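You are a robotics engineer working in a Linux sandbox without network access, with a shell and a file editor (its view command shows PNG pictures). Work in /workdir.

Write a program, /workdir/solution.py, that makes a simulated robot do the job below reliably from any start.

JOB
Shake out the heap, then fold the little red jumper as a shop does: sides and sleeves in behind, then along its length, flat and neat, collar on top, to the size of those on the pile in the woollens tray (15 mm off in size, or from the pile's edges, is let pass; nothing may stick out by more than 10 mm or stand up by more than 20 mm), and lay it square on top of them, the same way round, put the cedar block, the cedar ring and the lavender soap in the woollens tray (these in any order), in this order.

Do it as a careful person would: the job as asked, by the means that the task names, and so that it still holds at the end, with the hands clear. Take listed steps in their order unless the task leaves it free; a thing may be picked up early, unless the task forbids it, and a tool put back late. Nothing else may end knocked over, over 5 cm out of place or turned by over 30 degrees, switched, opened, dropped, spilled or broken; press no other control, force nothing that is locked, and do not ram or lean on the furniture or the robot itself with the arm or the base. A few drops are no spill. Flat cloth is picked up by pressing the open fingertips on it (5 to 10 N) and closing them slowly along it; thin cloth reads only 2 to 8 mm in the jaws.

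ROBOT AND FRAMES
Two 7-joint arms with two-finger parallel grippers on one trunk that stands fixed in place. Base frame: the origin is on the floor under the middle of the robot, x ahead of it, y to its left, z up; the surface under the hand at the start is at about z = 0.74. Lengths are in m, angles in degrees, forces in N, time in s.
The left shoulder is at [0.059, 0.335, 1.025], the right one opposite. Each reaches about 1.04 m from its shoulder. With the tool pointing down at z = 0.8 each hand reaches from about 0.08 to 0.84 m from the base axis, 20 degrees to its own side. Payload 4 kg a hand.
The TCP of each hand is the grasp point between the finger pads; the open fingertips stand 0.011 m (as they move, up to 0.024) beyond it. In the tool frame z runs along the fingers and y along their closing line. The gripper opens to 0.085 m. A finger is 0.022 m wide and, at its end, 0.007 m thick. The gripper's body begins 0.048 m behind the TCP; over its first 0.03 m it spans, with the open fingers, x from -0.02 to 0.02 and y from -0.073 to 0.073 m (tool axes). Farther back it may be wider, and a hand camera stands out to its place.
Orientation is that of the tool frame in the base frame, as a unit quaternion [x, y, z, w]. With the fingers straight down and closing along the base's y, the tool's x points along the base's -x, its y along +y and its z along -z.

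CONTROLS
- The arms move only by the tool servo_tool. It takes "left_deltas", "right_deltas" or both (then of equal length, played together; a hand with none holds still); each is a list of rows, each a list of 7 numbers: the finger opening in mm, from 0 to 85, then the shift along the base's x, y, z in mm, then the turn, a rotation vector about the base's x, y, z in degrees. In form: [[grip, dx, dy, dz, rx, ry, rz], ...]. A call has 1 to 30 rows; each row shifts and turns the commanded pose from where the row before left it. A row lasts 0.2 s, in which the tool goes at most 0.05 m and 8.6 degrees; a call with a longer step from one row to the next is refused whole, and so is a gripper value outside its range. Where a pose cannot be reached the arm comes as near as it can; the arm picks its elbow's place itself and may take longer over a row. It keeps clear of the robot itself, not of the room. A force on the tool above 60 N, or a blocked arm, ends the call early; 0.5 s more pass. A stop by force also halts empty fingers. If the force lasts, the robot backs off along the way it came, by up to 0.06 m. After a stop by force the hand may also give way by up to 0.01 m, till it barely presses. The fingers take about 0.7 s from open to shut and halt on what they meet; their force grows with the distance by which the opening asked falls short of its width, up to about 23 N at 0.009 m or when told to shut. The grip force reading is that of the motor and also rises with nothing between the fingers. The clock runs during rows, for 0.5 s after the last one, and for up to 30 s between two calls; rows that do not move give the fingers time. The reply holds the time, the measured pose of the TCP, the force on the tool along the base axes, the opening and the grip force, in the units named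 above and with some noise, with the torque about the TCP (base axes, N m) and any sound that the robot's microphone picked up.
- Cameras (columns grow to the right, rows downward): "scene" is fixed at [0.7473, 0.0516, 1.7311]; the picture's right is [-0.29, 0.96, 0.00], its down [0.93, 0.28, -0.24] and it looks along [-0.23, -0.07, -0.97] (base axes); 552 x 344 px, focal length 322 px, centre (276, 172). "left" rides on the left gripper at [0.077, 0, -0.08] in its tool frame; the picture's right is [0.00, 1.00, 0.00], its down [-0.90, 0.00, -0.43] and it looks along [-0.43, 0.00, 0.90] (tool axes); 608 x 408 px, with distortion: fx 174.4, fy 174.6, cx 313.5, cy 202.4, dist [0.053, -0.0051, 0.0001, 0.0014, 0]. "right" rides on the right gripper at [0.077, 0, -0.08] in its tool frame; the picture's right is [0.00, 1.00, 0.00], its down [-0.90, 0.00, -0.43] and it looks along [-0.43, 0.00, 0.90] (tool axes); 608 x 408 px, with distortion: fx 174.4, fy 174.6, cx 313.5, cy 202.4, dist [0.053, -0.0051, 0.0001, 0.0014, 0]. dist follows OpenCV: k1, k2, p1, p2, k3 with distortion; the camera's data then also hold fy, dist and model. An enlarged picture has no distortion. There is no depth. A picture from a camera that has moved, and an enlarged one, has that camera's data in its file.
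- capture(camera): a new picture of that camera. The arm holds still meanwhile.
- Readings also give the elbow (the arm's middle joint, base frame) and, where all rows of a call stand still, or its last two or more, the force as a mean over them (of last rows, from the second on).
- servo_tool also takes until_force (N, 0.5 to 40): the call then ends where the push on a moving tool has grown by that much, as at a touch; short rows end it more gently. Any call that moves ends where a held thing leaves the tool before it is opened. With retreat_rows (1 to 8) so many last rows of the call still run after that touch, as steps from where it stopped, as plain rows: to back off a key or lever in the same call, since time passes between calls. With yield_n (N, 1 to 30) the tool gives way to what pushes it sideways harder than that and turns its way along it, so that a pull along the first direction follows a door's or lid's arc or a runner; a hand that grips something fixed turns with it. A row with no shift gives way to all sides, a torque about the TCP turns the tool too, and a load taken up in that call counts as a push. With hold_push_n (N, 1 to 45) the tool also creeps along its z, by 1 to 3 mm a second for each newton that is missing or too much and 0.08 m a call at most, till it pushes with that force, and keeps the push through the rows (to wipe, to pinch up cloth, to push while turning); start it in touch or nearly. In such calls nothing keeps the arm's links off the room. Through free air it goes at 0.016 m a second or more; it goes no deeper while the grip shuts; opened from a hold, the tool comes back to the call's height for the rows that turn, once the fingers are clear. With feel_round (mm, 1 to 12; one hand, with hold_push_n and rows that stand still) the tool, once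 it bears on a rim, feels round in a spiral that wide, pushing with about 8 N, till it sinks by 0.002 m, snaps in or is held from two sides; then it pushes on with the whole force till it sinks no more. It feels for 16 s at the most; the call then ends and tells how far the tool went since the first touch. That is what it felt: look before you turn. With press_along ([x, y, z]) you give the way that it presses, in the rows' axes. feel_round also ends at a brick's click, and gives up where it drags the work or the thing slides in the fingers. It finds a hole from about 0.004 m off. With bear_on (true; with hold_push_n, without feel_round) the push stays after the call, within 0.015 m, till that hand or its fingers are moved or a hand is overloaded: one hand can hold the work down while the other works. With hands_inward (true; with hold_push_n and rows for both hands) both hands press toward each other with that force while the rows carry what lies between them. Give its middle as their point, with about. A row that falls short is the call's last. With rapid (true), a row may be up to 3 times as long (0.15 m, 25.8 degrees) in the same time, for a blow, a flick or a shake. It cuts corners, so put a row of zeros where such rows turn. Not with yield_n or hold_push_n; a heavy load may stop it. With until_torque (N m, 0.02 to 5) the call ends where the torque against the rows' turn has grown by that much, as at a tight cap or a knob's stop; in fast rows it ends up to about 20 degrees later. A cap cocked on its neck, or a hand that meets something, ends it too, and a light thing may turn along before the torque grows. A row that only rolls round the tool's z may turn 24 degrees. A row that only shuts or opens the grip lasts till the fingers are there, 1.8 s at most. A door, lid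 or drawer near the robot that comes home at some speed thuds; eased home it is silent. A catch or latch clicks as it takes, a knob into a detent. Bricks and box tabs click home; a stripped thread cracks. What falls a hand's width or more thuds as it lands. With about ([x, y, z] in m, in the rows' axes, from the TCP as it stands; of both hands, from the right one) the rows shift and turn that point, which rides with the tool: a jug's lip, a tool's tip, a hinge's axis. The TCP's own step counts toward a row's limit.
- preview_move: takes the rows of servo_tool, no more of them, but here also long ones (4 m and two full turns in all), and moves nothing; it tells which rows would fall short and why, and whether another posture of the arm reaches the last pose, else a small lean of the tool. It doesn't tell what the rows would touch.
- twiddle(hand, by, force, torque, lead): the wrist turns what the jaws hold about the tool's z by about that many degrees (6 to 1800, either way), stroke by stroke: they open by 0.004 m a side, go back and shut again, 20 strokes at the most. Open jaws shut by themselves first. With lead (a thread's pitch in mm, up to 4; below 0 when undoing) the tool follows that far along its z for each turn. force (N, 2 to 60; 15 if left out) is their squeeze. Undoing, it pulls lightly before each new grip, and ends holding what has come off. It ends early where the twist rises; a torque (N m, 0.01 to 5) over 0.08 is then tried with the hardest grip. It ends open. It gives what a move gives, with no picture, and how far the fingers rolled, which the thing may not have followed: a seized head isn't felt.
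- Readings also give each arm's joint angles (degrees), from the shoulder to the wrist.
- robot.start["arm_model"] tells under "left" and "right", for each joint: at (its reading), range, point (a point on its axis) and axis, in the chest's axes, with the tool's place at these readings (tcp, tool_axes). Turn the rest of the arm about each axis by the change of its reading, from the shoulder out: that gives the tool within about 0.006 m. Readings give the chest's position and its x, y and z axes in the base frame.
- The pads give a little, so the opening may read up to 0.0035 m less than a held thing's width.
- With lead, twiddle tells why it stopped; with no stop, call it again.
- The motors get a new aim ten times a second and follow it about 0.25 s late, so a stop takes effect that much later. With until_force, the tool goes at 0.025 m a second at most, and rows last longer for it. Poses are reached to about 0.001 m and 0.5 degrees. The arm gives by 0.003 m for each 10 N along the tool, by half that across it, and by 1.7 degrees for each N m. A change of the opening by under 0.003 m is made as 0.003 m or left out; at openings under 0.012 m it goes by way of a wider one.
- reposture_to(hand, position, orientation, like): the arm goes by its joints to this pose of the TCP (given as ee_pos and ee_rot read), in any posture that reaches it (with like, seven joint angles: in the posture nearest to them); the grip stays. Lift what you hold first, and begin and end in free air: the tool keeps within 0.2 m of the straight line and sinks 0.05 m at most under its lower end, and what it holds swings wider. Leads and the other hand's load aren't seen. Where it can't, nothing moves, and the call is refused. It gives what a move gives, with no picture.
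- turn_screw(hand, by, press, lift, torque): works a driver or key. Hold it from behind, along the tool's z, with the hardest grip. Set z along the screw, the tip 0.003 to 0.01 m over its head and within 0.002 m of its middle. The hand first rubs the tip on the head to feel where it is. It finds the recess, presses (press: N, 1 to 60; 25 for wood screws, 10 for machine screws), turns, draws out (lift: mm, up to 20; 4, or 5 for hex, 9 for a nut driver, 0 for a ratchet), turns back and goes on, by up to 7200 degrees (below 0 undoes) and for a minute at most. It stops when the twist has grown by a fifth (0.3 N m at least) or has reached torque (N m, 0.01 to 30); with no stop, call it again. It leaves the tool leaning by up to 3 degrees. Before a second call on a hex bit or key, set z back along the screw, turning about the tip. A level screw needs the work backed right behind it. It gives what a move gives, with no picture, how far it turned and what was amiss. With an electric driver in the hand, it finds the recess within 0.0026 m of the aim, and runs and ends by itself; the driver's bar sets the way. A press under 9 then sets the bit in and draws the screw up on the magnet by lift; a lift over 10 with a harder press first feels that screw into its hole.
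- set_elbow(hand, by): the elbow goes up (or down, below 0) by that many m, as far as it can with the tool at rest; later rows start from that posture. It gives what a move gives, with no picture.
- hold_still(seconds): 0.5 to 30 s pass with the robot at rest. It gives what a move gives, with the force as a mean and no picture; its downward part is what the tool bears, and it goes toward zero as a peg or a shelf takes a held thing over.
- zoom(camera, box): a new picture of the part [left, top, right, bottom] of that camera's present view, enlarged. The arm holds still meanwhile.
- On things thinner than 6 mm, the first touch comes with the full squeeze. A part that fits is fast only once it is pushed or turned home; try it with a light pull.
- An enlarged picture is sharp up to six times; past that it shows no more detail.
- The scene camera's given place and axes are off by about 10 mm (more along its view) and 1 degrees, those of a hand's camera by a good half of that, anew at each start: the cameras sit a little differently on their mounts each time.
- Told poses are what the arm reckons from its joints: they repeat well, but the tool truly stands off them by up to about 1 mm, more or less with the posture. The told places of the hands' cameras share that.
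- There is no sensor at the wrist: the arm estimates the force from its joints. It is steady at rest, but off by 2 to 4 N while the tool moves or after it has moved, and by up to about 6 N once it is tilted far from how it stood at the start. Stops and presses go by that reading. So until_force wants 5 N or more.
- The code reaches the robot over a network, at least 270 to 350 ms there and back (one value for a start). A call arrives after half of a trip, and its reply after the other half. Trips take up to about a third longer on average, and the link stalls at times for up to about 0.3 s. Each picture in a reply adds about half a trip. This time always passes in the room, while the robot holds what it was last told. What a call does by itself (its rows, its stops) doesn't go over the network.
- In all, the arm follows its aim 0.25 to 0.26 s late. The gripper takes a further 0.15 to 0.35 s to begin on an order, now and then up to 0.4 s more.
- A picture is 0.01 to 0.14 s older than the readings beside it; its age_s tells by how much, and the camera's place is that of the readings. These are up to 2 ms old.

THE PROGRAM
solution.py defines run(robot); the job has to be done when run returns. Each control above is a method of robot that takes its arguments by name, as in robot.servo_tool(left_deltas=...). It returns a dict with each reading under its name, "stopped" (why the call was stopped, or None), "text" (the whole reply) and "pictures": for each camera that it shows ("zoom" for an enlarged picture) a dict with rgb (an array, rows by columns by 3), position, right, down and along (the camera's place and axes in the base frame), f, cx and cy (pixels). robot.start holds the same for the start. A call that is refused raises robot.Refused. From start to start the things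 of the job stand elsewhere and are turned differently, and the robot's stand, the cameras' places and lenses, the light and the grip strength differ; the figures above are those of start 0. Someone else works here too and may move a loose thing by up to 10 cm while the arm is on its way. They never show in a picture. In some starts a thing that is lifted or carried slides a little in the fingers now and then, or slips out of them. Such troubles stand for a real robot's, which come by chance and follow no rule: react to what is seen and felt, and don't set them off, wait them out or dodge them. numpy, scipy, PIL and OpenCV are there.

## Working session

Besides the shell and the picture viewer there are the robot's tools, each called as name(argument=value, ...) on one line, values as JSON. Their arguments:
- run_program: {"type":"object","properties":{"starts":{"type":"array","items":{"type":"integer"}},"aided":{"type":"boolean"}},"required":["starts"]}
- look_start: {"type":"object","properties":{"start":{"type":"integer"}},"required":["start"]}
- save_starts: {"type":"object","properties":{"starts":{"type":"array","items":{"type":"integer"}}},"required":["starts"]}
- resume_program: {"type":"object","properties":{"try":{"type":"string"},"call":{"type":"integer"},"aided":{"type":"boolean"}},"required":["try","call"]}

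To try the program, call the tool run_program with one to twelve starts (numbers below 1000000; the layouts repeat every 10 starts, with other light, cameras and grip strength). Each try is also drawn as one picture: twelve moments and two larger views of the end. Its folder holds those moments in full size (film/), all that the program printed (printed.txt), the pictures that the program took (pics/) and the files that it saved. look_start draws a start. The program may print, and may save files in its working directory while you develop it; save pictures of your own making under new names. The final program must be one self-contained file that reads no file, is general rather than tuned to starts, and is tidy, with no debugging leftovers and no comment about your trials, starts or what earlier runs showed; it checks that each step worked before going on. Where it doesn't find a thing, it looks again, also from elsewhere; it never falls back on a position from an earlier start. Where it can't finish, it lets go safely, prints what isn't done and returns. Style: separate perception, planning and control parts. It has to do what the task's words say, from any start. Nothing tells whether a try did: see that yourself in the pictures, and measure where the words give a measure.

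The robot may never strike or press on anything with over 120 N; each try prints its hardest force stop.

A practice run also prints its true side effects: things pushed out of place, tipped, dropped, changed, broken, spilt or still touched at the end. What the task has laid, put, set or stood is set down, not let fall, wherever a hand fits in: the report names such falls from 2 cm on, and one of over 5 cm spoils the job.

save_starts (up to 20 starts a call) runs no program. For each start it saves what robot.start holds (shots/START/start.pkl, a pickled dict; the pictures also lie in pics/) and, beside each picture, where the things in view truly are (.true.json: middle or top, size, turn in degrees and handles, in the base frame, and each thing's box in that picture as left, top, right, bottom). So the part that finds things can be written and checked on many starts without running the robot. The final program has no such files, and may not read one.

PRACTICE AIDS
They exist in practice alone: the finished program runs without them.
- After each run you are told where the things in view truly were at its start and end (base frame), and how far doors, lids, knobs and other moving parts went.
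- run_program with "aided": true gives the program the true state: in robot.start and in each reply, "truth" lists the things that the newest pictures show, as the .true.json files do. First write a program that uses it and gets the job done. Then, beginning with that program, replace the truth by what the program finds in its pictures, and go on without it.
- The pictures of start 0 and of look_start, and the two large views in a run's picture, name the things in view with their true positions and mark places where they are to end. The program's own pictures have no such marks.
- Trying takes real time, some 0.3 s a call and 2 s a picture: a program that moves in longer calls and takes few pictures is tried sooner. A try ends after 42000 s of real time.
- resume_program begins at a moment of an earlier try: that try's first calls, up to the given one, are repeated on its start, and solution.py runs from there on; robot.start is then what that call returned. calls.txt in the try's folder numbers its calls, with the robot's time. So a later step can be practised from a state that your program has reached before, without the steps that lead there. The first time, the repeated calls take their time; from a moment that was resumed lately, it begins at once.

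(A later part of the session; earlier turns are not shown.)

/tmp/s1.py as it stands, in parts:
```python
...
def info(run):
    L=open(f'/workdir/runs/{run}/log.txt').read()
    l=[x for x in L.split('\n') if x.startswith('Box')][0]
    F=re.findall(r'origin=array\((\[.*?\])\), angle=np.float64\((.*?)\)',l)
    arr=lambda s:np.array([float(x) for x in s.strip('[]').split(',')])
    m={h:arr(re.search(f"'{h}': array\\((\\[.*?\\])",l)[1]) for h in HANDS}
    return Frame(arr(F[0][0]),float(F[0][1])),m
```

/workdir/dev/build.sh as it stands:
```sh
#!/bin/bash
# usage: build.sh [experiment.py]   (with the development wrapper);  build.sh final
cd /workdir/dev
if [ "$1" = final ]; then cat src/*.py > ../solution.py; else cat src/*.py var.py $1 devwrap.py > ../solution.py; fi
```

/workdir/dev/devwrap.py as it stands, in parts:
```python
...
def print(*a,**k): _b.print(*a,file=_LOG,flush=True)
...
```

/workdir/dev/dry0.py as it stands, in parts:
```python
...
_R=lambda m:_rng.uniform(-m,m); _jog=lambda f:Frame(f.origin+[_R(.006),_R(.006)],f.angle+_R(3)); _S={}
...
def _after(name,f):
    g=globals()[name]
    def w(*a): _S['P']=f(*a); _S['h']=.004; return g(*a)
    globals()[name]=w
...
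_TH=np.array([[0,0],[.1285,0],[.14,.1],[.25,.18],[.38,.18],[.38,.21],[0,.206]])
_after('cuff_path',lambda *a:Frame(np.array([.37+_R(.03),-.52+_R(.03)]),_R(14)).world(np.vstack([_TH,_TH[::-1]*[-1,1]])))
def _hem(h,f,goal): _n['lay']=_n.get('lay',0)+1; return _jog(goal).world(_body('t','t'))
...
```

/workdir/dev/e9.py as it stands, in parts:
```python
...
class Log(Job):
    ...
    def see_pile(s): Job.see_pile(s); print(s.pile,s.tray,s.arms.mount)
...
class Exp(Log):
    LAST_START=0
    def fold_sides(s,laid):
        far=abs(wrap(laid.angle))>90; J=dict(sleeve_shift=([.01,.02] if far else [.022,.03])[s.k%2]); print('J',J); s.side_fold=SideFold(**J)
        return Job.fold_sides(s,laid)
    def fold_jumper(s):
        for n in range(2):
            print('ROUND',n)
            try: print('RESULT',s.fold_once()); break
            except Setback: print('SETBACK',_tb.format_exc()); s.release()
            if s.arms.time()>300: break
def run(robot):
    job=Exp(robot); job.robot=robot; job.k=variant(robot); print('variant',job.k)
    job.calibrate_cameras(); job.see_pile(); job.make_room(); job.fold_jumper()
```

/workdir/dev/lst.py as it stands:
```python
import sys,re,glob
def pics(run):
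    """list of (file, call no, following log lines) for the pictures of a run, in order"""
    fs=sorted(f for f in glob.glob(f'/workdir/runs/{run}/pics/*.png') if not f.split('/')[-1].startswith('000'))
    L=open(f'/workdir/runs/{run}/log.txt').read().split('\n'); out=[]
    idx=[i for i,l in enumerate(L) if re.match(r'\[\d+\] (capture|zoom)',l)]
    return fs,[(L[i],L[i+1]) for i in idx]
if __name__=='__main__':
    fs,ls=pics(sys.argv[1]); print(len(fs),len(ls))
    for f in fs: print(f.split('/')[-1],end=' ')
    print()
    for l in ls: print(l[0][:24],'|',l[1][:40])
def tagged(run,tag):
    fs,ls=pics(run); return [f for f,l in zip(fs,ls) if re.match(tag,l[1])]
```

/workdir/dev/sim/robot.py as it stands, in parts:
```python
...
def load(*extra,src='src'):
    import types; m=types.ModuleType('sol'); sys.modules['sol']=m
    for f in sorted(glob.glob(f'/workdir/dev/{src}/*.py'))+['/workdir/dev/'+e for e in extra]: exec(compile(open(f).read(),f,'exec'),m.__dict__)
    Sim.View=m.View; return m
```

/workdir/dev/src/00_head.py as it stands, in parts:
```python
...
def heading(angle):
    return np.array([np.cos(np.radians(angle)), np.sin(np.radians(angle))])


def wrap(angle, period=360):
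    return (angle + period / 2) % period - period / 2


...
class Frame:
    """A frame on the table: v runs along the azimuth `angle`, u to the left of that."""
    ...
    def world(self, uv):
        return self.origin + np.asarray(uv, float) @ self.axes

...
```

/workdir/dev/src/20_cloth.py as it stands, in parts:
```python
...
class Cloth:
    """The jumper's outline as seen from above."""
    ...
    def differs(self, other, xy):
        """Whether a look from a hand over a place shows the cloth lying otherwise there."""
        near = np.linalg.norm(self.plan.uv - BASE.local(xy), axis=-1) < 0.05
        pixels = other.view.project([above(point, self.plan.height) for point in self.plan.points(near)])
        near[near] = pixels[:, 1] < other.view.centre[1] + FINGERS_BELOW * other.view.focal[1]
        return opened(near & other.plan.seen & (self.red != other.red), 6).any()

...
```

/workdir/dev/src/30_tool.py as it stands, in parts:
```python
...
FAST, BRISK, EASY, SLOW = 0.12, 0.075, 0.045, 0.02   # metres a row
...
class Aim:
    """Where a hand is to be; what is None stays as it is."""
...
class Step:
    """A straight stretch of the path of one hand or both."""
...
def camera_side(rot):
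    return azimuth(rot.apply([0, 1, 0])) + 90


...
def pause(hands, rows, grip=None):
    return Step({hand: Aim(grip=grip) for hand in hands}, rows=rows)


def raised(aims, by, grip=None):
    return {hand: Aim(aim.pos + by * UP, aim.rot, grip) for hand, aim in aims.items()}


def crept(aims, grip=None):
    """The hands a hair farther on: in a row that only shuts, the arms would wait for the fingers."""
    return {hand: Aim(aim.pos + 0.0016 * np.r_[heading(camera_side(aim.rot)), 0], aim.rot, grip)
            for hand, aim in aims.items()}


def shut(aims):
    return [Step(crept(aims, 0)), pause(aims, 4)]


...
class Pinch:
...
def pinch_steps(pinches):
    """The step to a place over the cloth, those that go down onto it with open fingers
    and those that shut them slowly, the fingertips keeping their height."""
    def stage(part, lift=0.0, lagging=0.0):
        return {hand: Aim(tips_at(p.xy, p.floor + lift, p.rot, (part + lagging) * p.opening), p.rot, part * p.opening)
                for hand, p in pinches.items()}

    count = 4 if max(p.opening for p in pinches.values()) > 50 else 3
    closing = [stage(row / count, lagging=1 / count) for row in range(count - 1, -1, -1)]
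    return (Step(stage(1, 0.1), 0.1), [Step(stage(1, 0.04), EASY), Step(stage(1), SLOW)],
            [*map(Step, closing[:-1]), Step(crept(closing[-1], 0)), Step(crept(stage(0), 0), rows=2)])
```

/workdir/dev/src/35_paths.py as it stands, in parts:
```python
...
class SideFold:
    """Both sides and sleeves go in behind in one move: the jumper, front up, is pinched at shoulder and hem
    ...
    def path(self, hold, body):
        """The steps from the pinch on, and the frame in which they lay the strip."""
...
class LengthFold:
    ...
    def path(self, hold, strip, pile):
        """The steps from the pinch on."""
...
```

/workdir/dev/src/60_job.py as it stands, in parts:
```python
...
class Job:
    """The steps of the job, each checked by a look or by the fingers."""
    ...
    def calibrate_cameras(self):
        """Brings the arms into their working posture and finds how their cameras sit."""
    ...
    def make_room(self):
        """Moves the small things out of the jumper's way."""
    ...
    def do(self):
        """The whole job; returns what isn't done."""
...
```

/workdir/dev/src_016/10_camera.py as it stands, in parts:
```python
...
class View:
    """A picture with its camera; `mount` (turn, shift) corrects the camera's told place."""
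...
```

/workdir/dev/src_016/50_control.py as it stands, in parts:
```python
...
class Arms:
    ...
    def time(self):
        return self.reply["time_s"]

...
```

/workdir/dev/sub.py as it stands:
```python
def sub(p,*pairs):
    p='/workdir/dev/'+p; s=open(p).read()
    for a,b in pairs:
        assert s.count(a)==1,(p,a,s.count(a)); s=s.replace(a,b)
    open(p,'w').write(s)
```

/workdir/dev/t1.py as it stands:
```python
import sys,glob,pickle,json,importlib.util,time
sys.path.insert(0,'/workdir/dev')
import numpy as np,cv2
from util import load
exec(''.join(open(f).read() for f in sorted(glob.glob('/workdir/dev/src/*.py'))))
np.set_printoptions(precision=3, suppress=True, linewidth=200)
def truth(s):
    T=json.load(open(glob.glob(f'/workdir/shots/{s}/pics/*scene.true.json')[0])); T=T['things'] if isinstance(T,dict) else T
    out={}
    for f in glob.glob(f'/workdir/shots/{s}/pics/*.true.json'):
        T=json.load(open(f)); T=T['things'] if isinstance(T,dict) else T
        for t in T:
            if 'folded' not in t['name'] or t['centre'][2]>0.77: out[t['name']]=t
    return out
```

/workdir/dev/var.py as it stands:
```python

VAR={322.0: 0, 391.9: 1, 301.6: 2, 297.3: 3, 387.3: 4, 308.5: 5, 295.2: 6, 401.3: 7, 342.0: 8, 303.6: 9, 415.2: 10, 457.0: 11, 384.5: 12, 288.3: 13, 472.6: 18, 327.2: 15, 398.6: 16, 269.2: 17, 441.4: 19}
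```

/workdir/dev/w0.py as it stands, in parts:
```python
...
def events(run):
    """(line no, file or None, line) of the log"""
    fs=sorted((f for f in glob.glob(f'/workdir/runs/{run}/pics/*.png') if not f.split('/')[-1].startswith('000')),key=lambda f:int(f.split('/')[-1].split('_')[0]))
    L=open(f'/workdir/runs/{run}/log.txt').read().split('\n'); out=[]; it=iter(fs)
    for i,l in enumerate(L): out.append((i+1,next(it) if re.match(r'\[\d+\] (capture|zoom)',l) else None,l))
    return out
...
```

```bash
cd /workdir/runs/019_start0; grep -E "==" log.txt | grep -v open; grep -A5 PINCH log.txt | cut -c1-100
```

```text
  == creep 0 2.2 0.0
  == creep 0.3 2.1 0.0
  == creep 0.6 2.2 0.0
  == creep 1.1 0.9 0.0
  == creep 1.6 0.8 0.0
  == creep 2.2 0.9 0.0
  == creep 3.2 0.8 0.0
  == turn 0.3 0.8 0.0
  == turn 0.6 0.8 0.0
  == turn 1.2 0.8 0.0
PINCH 70 -0.003
[24] servo n5 5s t=53.6 R[0.5,-0.7,0.756] w70.7 F[-0.8,0.6,7.4] q[-61,62,-44,77,46,59,-51]
[25] servo n6 6s t=56.0 R[0.501,-0.701,0.76] w52.5 F[-1.0,-0.8,-0.6] q[-61,62,-44,76,45,60,-50]
     text: stopped in row 1 (right hand): the held thing left the tool; the commanded pose is now th
[26] servo n5 7s t=58.3 R[0.502,-0.703,0.764] w0.0 F[-1.5,-0.9,5.9] q[-61,62,-44,76,45,60,-50]
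[27] servo n5 9s t=61.2 R[0.502,-0.703,0.772] w70.4 F[-1.0,-0.2,-0.6] q[-61,61,-44,76,44,61,-49]
--
PINCH 32 -0.003
[30] servo n5 5s t=66.9 R[0.5,-0.7,0.763] w32.3 F[-1.6,0.8,6.9] q[-61,62,-44,77,45,59,-51]
[31] servo n5 8s t=69.4 R[0.501,-0.701,0.764] w0.0 F[-2.8,1.8,6.4] q[-61,62,-44,76,45,60,-50]
[32] servo n5 7s t=72.2 R[0.501,-0.702,0.773] w70.4 F[-0.5,0.2,-2.4] q[-61,61,-44,76,44,61,-49]
[33] servo n5 6s t=74.1 R[0.501,-0.702,0.891] w85.1 F[-0.9,0.2,-0.9] q[-62,53,-49,70,38,74,-45]
[34] servo n1 5s t=75.9 R[0.5,-0.7,0.857] w31.7 F[-0.6,-1.1,1.3] q[-62,54,-47,73,40,69,-46]
PINCH 32 -0.006
[35] servo n5 4s t=77.8 R[0.5,-0.7,0.763] w32.0 F[-3.5,0.7,12.1] q[-61,61,-43,77,44,59,-50]
[36] servo n5 6s t=80.2 R[0.501,-0.701,0.764] w0.6 F[-3.1,1.2,11.9] q[-61,61,-43,76,44,59,-49]
[37] servo n5 7s t=83.0 R[0.5,-0.701,0.77] w70.4 F[-1.1,-0.3,-1.4] q[-61,61,-43,76,44,60,-49]
[38] servo n5 4s t=84.9 R[0.5,-0.702,0.888] w85.1 F[0.5,-1.2,-1.0] q[-62,52,-48,70,38,73,-45]
[39] servo n1 2s t=86.4 R[0.5,-0.7,0.85] w70.4 F[0.0,-0.8,0.3] q[-62,55,-46,73,39,68,-46]
PINCH 70 -0.006
[40] servo n5 5s t=89.0 R[0.501,-0.7,0.756] w70.1 F[-1.3,-0.1,8.5] q[-60,62,-42,77,44,58,-49]
[41] servo n6 7s t=92.5 R[0.503,-0.702,0.764] w0.0 F[-1.3,-1.1,1.3] q[-61,62,-43,76,44,59,-50]
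     text: stopped in row 6 (right hand): the held thing left the tool; the commanded pose is now th
[42] servo n5 3s t=94.3 R[0.503,-0.703,0.764] w0.0 F[-0.4,0.5,-0.3] q[-61,62,-43,76,44,59,-49]
[43] servo n5 4s t=96.5 R[0.504,-0.703,0.776] w70.4 F[-0.2,0.8,-2.1] q[-61,61,-43,75,44,60,-49]
```

```bash
cd /workdir/dev; cat > /tmp/ed.py <<'E'
import sys; sys.path.insert(0,'/workdir/dev')
from sub import sub
sub('src/30_tool.py',
('''def crept(aims, grip=None):
    """The hands a hair farther on: in a row that only shuts, the arms would wait for the fingers."""
    return {hand: Aim(aim.pos + 0.0016 * np.r_[heading(camera_side(aim.rot)), 0], aim.rot, grip)
            for hand, aim in aims.items()}


def shut(aims):
    return [Step(crept(aims, 0)), pause(aims, 4)]
''','''def stirred(aims, turn=0.4):
    """The hands turned by a hair: in a row that only shuts, the arms would wait for the fingers."""
    return {hand: replace(aim, rot=Rotation.from_euler("z", turn, degrees=True) * aim.rot) for hand, aim in aims.items()}


def shut(aims):
    return [Step(stirred(raised(aims, 0, 0))), pause(aims, 4)]
'''),
('''    closing = [stage(row / count, lagging=1 / count) for row in range(count - 1, -1, -1)]
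    return (Step(stage(1, 0.1), 0.1), [Step(stage(1, 0.04), EASY), Step(stage(1), SLOW)],
            [*map(Step, closing[:-1]), Step(crept(closing[-1], 0)), Step(crept(stage(0), 0), rows=2)])
''','''    closing = [Step(stirred(stage(1 - row / count, lagging=1 / count), 0.4 * (row % 2))) for row in range(1, count + 1)]
    return (Step(stage(1, 0.1), 0.1), [Step(stage(1, 0.04), EASY), Step(stage(1), SLOW)],
            [*closing, Step(stage(0), rows=2)])
'''))
sub('e9.py',('''    LAST_START=0
    def fold_sides(s,laid):
        far=abs(wrap(laid.angle))>90; J=dict(sleeve_shift=([.01,.02] if far else [.022,.03])[s.k%2]); print('J',J); s.side_fold=SideFold(**J)
        return Job.fold_sides(s,laid)
''','''    PATIENCE=0
'''),
("            if s.arms.time()>300: break","            if time.monotonic()-s.last_start>4500: break"),
("job.calibrate_cameras(); job.see_pile(); job.make_room(); job.fold_jumper()","print('UNDONE',job.do())"))
for f in ('dry.py','dry0.py'):
    sub(f,("_after('cuff_path',lambda *a:Frame(np.array([.37+_R(.03),-.52+_R(.03)]),_R(14)).world(np.vstack([_TH,_TH[::-1]*[-1,1]])))",
    """def _cuff(*a):
    _n['c']=_n.get('c',0)+1
    if _n['c']==1 and _n['k']%3==0: x=.45+_R(.06); y=-.5+_R(.1); return np.array([[.66,-.15],[.68,-.15],[.6,-.5],[.68,-.87],[.66,-.87],[x,y-.04],[x,y+.04]])
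    return Frame(np.array([.37+_R(.03),-.52+_R(.03)]),_R(14)).world(np.vstack([_TH,_TH[::-1]*[-1,1]]))
_after('cuff_path',_cuff)"""))
E
python3 /tmp/ed.py; ./build.sh "e9.py dry0.py"; for k in 0 1 2 3 4 5; do OMP_NUM_THREADS=1 python3 mock.py $k q | grep -v "^\[" | tail -4; grep -E "variant|RESULT|UNDONE|SETBACK|SHORT|Error" /tmp/log.txt | cut -c1-200; done
```

```text
awake 103.89999999999999 t 418.8499999999999
variant 1
RESULT []
UNDONE []
awake 104.09999999999998 t 459.55000000000007
variant 7
RESULT []
UNDONE []
awake 129.54999999999993 t 475.2500000000003
variant 0
RESULT []
UNDONE []
awake 129.54999999999993 t 475.2500000000003
variant 0
RESULT []
UNDONE []
awake 103.89999999999999 t 418.8499999999999
variant 1
RESULT []
UNDONE []
awake 104.09999999999998 t 419.04999999999995
variant 5
RESULT []
UNDONE []
```

```bash
cd /workdir/dev; sed -i "s/^    job=Exp(robot); job.robot=robot; job.k=variant(robot); print('variant',job.k)/&/" e9.py; cat >> dry.py <<'E'
Exp.stow_things=lambda s:[]
E
./build.sh "e9.py dry.py"; OMP_NUM_THREADS=1 python3 mock.py 2 q | tail -2; grep -E "variant|RESULT|UNDONE|SETBACK|SHORT|Error" /tmp/log.txt | cut -c1-200
```

```text
awake 120.44999999999993 t 381.35000000000025
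variant 0
RESULT []
UNDONE []
```

run_program(starts=[0,1,2,3,4,5,6,7], aided=true)

```text
start 0: the program ran to its end; ended at 421 s after 185 calls; force stops 0; side effects: none; picture: runs/020_start0/film.png
truly, at the start (base frame, m): little red jumper middle [0.471, -0.312, 0.764], its own corners (two of the hem, then the upper outer ends) [[0.484, -0.216, 0.745], [0.559, -0.398, 0.743], [0.496, -0.355, 0.748], [0.416, -0.318, 0.743]], the middle of its top edge [0.537, -0.288, 0.741], 20% lying open; cedar block middle [0.666, 0.179, 0.75], turned -82.0 degrees; woollens tray top [0.415, 0.075, 0.745], turned -88.0 degrees; cedar ring middle [0.631, -0.098, 0.748], turned 74.0 degrees; lavender soap middle [0.717, -0.227, 0.75], turned -65.0 degrees; folded jumper middle [0.435, 0.045, 0.783], turned -87.0 degrees; folded jumper middle [0.439, 0.053, 0.758], turned -90.0 degrees; woollens tray middle [0.415, 0.075, 0.751], turned -88.0 degrees
truly, at the end (base frame, m): little red jumper middle [0.471, -0.312, 0.764], its own corners (two of the hem, then the upper outer ends) [[0.484, -0.216, 0.745], [0.559, -0.398, 0.743], [0.496, -0.355, 0.748], [0.416, -0.318, 0.743]], the middle of its top edge [0.537, -0.288, 0.741], 20% lying open; cedar block middle [0.666, 0.179, 0.75], turned -82.0 degrees; woollens tray top [0.415, 0.075, 0.745], turned -88.0 degrees; cedar ring middle [0.631, -0.098, 0.748], turned 74.0 degrees; lavender soap middle [0.624, 0.0, 0.75], turned -114.0 degrees; folded jumper middle [0.435, 0.045, 0.783], turned -87.0 degrees; woollens tray middle [0.415, 0.075, 0.751], turned -88.0 degrees; folded jumper middle [0.439, 0.053, 0.758], turned -90.0 degrees

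start 1: the program ran to its end; ended at 451 s after 195 calls; force stops 0; side effects: none; picture: runs/020_start1/film.png
truly, at the start (base frame, m): little red jumper middle [0.471, -0.312, 0.764], its own corners (two of the hem, then the upper outer ends) [[0.484, -0.216, 0.745], [0.559, -0.398, 0.743], [0.496, -0.355, 0.748], [0.416, -0.318, 0.743]], the middle of its top edge [0.537, -0.288, 0.741], 20% lying open; cedar block middle [0.66, 0.085, 0.75], turned -47.0 degrees; woollens tray top [0.418, 0.028, 0.745], turned -93.0 degrees; cedar ring middle [0.698, -0.065, 0.748], turned 66.0 degrees; lavender soap middle [0.693, 0.004, 0.75], turned -81.0 degrees; folded jumper middle [0.435, -0.004, 0.783], turned -92.0 degrees; folded jumper middle [0.444, 0.004, 0.758], turned -95.0 degrees; woollens tray middle [0.418, 0.028, 0.751], turned -93.0 degrees
truly, at the end (base frame, m): little red jumper middle [0.471, -0.312, 0.764], its own corners (two of the hem, then the upper outer ends) [[0.484, -0.216, 0.745], [0.559, -0.398, 0.743], [0.496, -0.355, 0.748], [0.416, -0.318, 0.743]], the middle of its top edge [0.537, -0.288, 0.741], 20% lying open; cedar block middle [0.66, 0.085, 0.75], turned -47.0 degrees; woollens tray top [0.418, 0.028, 0.745], turned -93.0 degrees; cedar ring middle [0.698, -0.065, 0.748], turned 66.0 degrees; lavender soap middle [0.693, 0.004, 0.75], turned -81.0 degrees; folded jumper middle [0.435, -0.004, 0.783], turned -92.0 degrees; woollens tray middle [0.418, 0.028, 0.751], turned -93.0 degrees; folded jumper middle [0.444, 0.004, 0.758], turned -95.0 degrees
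truly, parts that move: light switch rocker turns from -7 (shut) to 7 (open) degrees: 7 at the start, 7 to 7 on the way, 7 at the end

start 2: the program ran to its end; ended at 480 s after 201 calls; force stops 0; side effects: none; picture: runs/020_start2/film.png
truly, at the start (base frame, m): little red jumper middle [0.464, -0.33, 0.763], its own corners (two of the hem, then the upper outer ends) [[0.377, -0.369, 0.742], [0.375, -0.301, 0.743], [0.463, -0.256, 0.753], [0.527, -0.364, 0.745]], the middle of its top edge [0.486, -0.276, 0.742], 20% lying open; cedar block middle [0.716, 0.087, 0.75], turned -68.0 degrees; woollens tray top [0.417, 0.051, 0.745], turned -93.0 degrees; cedar ring middle [0.626, -0.067, 0.748], turned 59.0 degrees; lavender soap middle [0.699, -0.081, 0.75], turned -91.0 degrees; folded jumper middle [0.434, 0.019, 0.783], turned -92.0 degrees; folded jumper middle [0.443, 0.027, 0.758], turned -95.0 degrees; woollens tray middle [0.417, 0.051, 0.751], turned -93.0 degrees
truly, at the end (base frame, m): little red jumper middle [0.464, -0.33, 0.763], its own corners (two of the hem, then the upper outer ends) [[0.377, -0.369, 0.742], [0.375, -0.301, 0.743], [0.463, -0.256, 0.753], [0.527, -0.364, 0.745]], the middle of its top edge [0.486, -0.276, 0.742], 20% lying open; cedar block middle [0.716, 0.087, 0.75], turned -68.0 degrees; woollens tray top [0.417, 0.051, 0.745], turned -93.0 degrees; cedar ring middle [0.626, -0.067, 0.748], turned 59.0 degrees; lavender soap middle [0.699, -0.081, 0.75], turned -91.0 degrees; folded jumper middle [0.434, 0.019, 0.783], turned -92.0 degrees; woollens tray middle [0.417, 0.051, 0.751], turned -93.0 degrees; folded jumper middle [0.443, 0.027, 0.758], turned -95.0 degrees

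start 3: the program ran to its end; ended at 500 s after 214 calls; force stops 0; side effects: none; picture: runs/020_start3/film.png
truly, at the start (base frame, m): little red jumper middle [0.464, -0.33, 0.763], its own corners (two of the hem, then the upper outer ends) [[0.377, -0.369, 0.742], [0.375, -0.301, 0.743], [0.463, -0.256, 0.753], [0.527, -0.364, 0.745]], the middle of its top edge [0.486, -0.276, 0.742], 20% lying open; cedar block middle [0.713, 0.145, 0.75], turned -75.0 degrees; woollens tray top [0.429, 0.034, 0.745], turned -88.0 degrees; cedar ring middle [0.747, -0.148, 0.748], turned 127.0 degrees; lavender soap middle [0.632, -0.105, 0.75], turned -85.0 degrees; folded jumper middle [0.449, 0.005, 0.783], turned -87.0 degrees; folded jumper middle [0.453, 0.013, 0.758], turned -90.0 degrees; woollens tray middle [0.429, 0.034, 0.751], turned -88.0 degrees
truly, at the end (base frame, m): little red jumper middle [0.464, -0.33, 0.763], its own corners (two of the hem, then the upper outer ends) [[0.377, -0.369, 0.742], [0.375, -0.301, 0.743], [0.463, -0.256, 0.753], [0.527, -0.364, 0.745]], the middle of its top edge [0.486, -0.276, 0.742], 20% lying open; cedar block middle [0.713, 0.145, 0.75], turned -75.0 degrees; woollens tray top [0.429, 0.034, 0.745], turned -88.0 degrees; cedar ring middle [0.638, -0.001, 0.748], turned 83.0 degrees; lavender soap middle [0.632, -0.105, 0.75], turned -85.0 degrees; folded jumper middle [0.449, 0.005, 0.783], turned -87.0 degrees; woollens tray middle [0.429, 0.034, 0.751], turned -88.0 degrees; folded jumper middle [0.453, 0.013, 0.758], turned -90.0 degrees

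start 4: the program ran to its end; ended at 420 s after 185 calls; force stops 0; side effects: none; picture: runs/020_start4/film.png
truly, at the start (base frame, m): little red jumper middle [0.464, -0.33, 0.763], its own corners (two of the hem, then the upper outer ends) [[0.377, -0.369, 0.742], [0.375, -0.301, 0.743], [0.463, -0.256, 0.753], [0.527, -0.364, 0.745]], the middle of its top edge [0.486, -0.276, 0.742], 20% lying open; cedar block middle [0.733, 0.167, 0.75], turned -85.0 degrees; woollens tray top [0.412, 0.092, 0.745], turned -91.0 degrees; cedar ring middle [0.624, 0.024, 0.748], turned 102.0 degrees; lavender soap middle [0.7, -0.191, 0.75], turned -79.0 degrees; folded jumper middle [0.43, 0.061, 0.783], turned -89.0 degrees; folded jumper middle [0.437, 0.069, 0.758], turned -92.0 degrees; woollens tray middle [0.412, 0.092, 0.751], turned -91.0 degrees
truly, at the end (base frame, m): little red jumper middle [0.464, -0.33, 0.763], its own corners (two of the hem, then the upper outer ends) [[0.377, -0.369, 0.742], [0.375, -0.301, 0.743], [0.463, -0.256, 0.753], [0.527, -0.364, 0.745]], the middle of its top edge [0.486, -0.276, 0.742], 20% lying open; cedar block middle [0.733, 0.167, 0.75], turned -85.0 degrees; woollens tray top [0.412, 0.092, 0.745], turned -91.0 degrees; cedar ring middle [0.624, 0.024, 0.748], turned 102.0 degrees; lavender soap middle [0.617, 0.121, 0.75], turned -115.0 degrees; folded jumper middle [0.43, 0.061, 0.783], turned -89.0 degrees; woollens tray middle [0.412, 0.092, 0.751], turned -91.0 degrees; folded jumper middle [0.437, 0.069, 0.758], turned -92.0 degrees

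start 5: the program ran to its end; ended at 415 s after 182 calls; force stops 0; side effects: none; picture: runs/020_start5/film.png
truly, at the start (base frame, m): little red jumper middle [0.459, -0.318, 0.764], its own corners (two of the hem, then the upper outer ends) [[0.446, -0.414, 0.745], [0.371, -0.232, 0.743], [0.435, -0.275, 0.748], [0.514, -0.312, 0.743]], the middle of its top edge [0.393, -0.342, 0.741], 20% lying open; cedar block middle [0.636, 0.142, 0.75], turned -99.0 degrees; woollens tray top [0.413, 0.005, 0.745], turned -93.0 degrees; cedar ring middle [0.697, 0.074, 0.748], turned 53.0 degrees; lavender soap middle [0.679, -0.115, 0.75], turned -91.0 degrees; folded jumper middle [0.431, -0.026, 0.783], turned -91.0 degrees; folded jumper middle [0.438, -0.018, 0.758], turned -94.0 degrees; woollens tray middle [0.413, 0.005, 0.751], turned -93.0 degrees
truly, at the end (base frame, m): little red jumper middle [0.459, -0.318, 0.764], its own corners (two of the hem, then the upper outer ends) [[0.446, -0.414, 0.745], [0.371, -0.232, 0.743], [0.435, -0.275, 0.748], [0.514, -0.312, 0.743]], the middle of its top edge [0.393, -0.342, 0.741], 20% lying open; cedar block middle [0.636, 0.142, 0.75], turned -99.0 degrees; woollens tray top [0.413, 0.005, 0.745], turned -93.0 degrees; cedar ring middle [0.697, 0.074, 0.748], turned 53.0 degrees; lavender soap middle [0.621, -0.059, 0.75], turned -114.0 degrees; folded jumper middle [0.431, -0.026, 0.783], turned -91.0 degrees; woollens tray middle [0.413, 0.005, 0.751], turned -93.0 degrees; folded jumper middle [0.438, -0.018, 0.758], turned -94.0 degrees

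start 6: the program ran to its end; ended at 421 s after 184 calls; force stops 0; side effects: none; picture: runs/020_start6/film.png
truly, at the start (base frame, m): little red jumper middle [0.459, -0.318, 0.764], its own corners (two of the hem, then the upper outer ends) [[0.446, -0.414, 0.745], [0.371, -0.232, 0.743], [0.435, -0.275, 0.748], [0.514, -0.312, 0.743]], the middle of its top edge [0.393, -0.342, 0.741], 20% lying open; cedar block middle [0.639, 0.173, 0.75], turned -99.0 degrees; woollens tray top [0.429, 0.065, 0.745], turned -85.0 degrees; cedar ring middle [0.694, 0.071, 0.748], turned 86.0 degrees; lavender soap middle [0.692, -0.176, 0.75], turned -76.0 degrees; folded jumper middle [0.451, 0.037, 0.783], turned -84.0 degrees; folded jumper middle [0.453, 0.049, 0.758], turned -86.0 degrees; woollens tray middle [0.429, 0.065, 0.751], turned -85.0 degrees
truly, at the end (base frame, m): little red jumper middle [0.459, -0.318, 0.764], its own corners (two of the hem, then the upper outer ends) [[0.446, -0.414, 0.745], [0.371, -0.232, 0.743], [0.435, -0.275, 0.748], [0.514, -0.312, 0.743]], the middle of its top edge [0.393, -0.342, 0.741], 20% lying open; cedar block middle [0.639, 0.173, 0.75], turned -99.0 degrees; woollens tray top [0.429, 0.065, 0.745], turned -85.0 degrees; cedar ring middle [0.694, 0.071, 0.748], turned 86.0 degrees; lavender soap middle [0.645, -0.059, 0.75], turned -114.0 degrees; folded jumper middle [0.451, 0.037, 0.783], turned -84.0 degrees; woollens tray middle [0.429, 0.065, 0.751], turned -85.0 degrees; folded jumper middle [0.453, 0.049, 0.758], turned -86.0 degrees

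start 7: the program ran to its end; ended at 375 s after 175 calls; force stops 0; side effects: none; picture: runs/020_start7/film.png
truly, at the start (base frame, m): little red jumper middle [0.464, -0.33, 0.763], its own corners (two of the hem, then the upper outer ends) [[0.377, -0.369, 0.742], [0.375, -0.301, 0.743], [0.463, -0.256, 0.753], [0.527, -0.364, 0.745]], the middle of its top edge [0.486, -0.276, 0.742], 20% lying open; cedar block middle [0.706, -0.055, 0.75], turned -114.0 degrees; woollens tray top [0.442, 0.087, 0.745], turned -93.0 degrees; cedar ring middle [0.68, 0.065, 0.748], turned 74.0 degrees; lavender soap middle [0.741, -0.14, 0.75], turned -107.0 degrees; folded jumper middle [0.459, 0.056, 0.783], turned -92.0 degrees; folded jumper middle [0.468, 0.063, 0.758], turned -95.0 degrees; woollens tray middle [0.442, 0.087, 0.751], turned -93.0 degrees
truly, at the end (base frame, m): little red jumper middle [0.464, -0.33, 0.763], its own corners (two of the hem, then the upper outer ends) [[0.377, -0.369, 0.742], [0.375, -0.301, 0.743], [0.463, -0.256, 0.753], [0.527, -0.364, 0.745]], the middle of its top edge [0.486, -0.276, 0.742], 20% lying open; cedar block middle [0.706, -0.055, 0.75], turned -114.0 degrees; woollens tray top [0.442, 0.087, 0.745], turned -93.0 degrees; cedar ring middle [0.68, 0.065, 0.748], turned 74.0 degrees; lavender soap middle [0.653, 0.001, 0.75], turned -115.0 degrees; folded jumper middle [0.459, 0.056, 0.783], turned -92.0 degrees; woollens tray middle [0.442, 0.087, 0.751], turned -93.0 degrees; folded jumper middle [0.468, 0.063, 0.758], turned -95.0 degrees
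```

```bash
cd /workdir/runs; for d in 020_*; do echo $d; grep -E "variant|RESULT|UNDONE|SETBACK|SHORT|Error|text:|^real" $d/log.txt | cut -c1-260; done
```

```text
020_start0
variant 1
RESULT []
UNDONE []
real 857
020_start1
variant 7
RESULT []
UNDONE []
real 891
020_start2
variant 0
RESULT []
UNDONE []
real 938
020_start3
variant 0
RESULT []
UNDONE []
real 978
020_start4
variant 1
RESULT []
UNDONE []
real 828
020_start5
variant 5
RESULT []
UNDONE []
real 831
020_start6
variant 5
RESULT []
UNDONE []
real 847
020_start7
variant 10
RESULT []
UNDONE []
real 770
```

```bash
cd /workdir/dev; ./build.sh e9.py; tail -32 e9.py | head -40; python3 -c "import ast;ast.parse(open('/workdir/solution.py').read())"; grep -c "dry run" ../solution.py
```

```text
    h=p.heights-PILE_TOP if len(p.heights) else np.zeros(1); b=p.bulge()
    return dict(edges=mm(p.edges.T.ravel()),ext=mm(p.extent.T.ravel()),size=mm(np.ptp(p.edges,axis=0)),skew=round(p.skew,1),n=len(h),h=mm(np.percentile(h,[50,99.5])),bulge=mm(p.pile.frame.local(b[1])),faults=p.faults())
_diff=Cloth.differs
def _diff2(s,o,xy):
    r=_diff(s,o,xy)
    if r: print('DIFFERS',xy)
    return r
Cloth.differs=_diff2
class Log(Job):
    def see_body(s,laid):
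        b=Job.see_body(s,laid); print('body',b.hem,b.neck,round(b.collar.angle,1),b.front_up,b.lies_flat(),b.shoulder_bare()); return b
    def see_strip(s,laid):
        b=Job.see_strip(s,laid); print('strip',b.hem,strip_info(b),b.faults(s.pile.size[0])); return b
    def see_strand(s):
        b=Job.see_strand(s); print('strand',b.left,b.right,b.cuff_to_cuff); return b
    def see_packet(s):
        p=Job.see_packet(s); print('packet',s.pile.frame,packet_info(p),s.robot.truth.get('little red jumper')); return p
    def see_pile(s): Job.see_pile(s); print(s.pile,s.tray,s.arms.mount)
    def see_stowed(s):
        t=Job.see_stowed(s); print('stowed',[(x.name,x.xy) for x in t]); return t
    def flatten(s): s.see_packet(); return Job.flatten(s)
class Exp(Log):
    PATIENCE=0
    def fold_jumper(s):
        for n in range(2):
            print('ROUND',n)
            try: print('RESULT',s.fold_once()); break
            except Setback: print('SETBACK',_tb.format_exc()); s.release()
            if time.monotonic()-s.last_start>4500: break
def run(robot):
    job=Exp(robot); job.robot=robot; job.k=variant(robot); print('variant',job.k)
    print('UNDONE',job.do())
0
```

```bash
cd /tmp; cat /workdir/dev/s1.py | head -20; cat > d2.py <<'E'
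from w0 import *
import time
for run,zl,cl,xy in (('016_start100',93,95,[.457,-.448]),('016_start100',145,147,[.679,-.285]),('016_start102',80,82,[.465,-.413])):
    G,m=info(run); E=events(run)
    C=Cloth(View(load(E[zl-1][1]),m['right']),.004); v=View(load(E[cl-1][1]),m['left']); O=Cloth(v,.004); t=time.time()
    print(C.differs(O,np.array(xy)),round(time.time()-t,3),end=' ')
    for d in ([.03,0,0],[-.03,0,0],[0,.03,0],[0,-.03,0]):
        v=View(load(E[cl-1][1]),m['left']); v.position=v.position+d; print(C.differs(Cloth(v,.004),np.array(xy)),end=' ')
    print()
E
OMP_NUM_THREADS=1 python3 d2.py
```

```text
exec(open('/workdir/dev/t1.py').read())
from lst import *; from tops import sheet
import re
def info(run):
    L=open(f'/workdir/runs/{run}/log.txt').read()
    l=[x for x in L.split('\n') if x.startswith('Box')][0]
    F=re.findall(r'origin=array\((\[.*?\])\), angle=np.float64\((.*?)\)',l)
    arr=lambda s:np.array([float(x) for x in s.strip('[]').split(',')])
    m={h:arr(re.search(f"'{h}': array\\((\\[.*?\\])",l)[1]) for h in HANDS}
    return Frame(arr(F[0][0]),float(F[0][1])),m
False 0.022 True True False False 
False 0.021 False True False False 
False 0.024 True True False False 
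```

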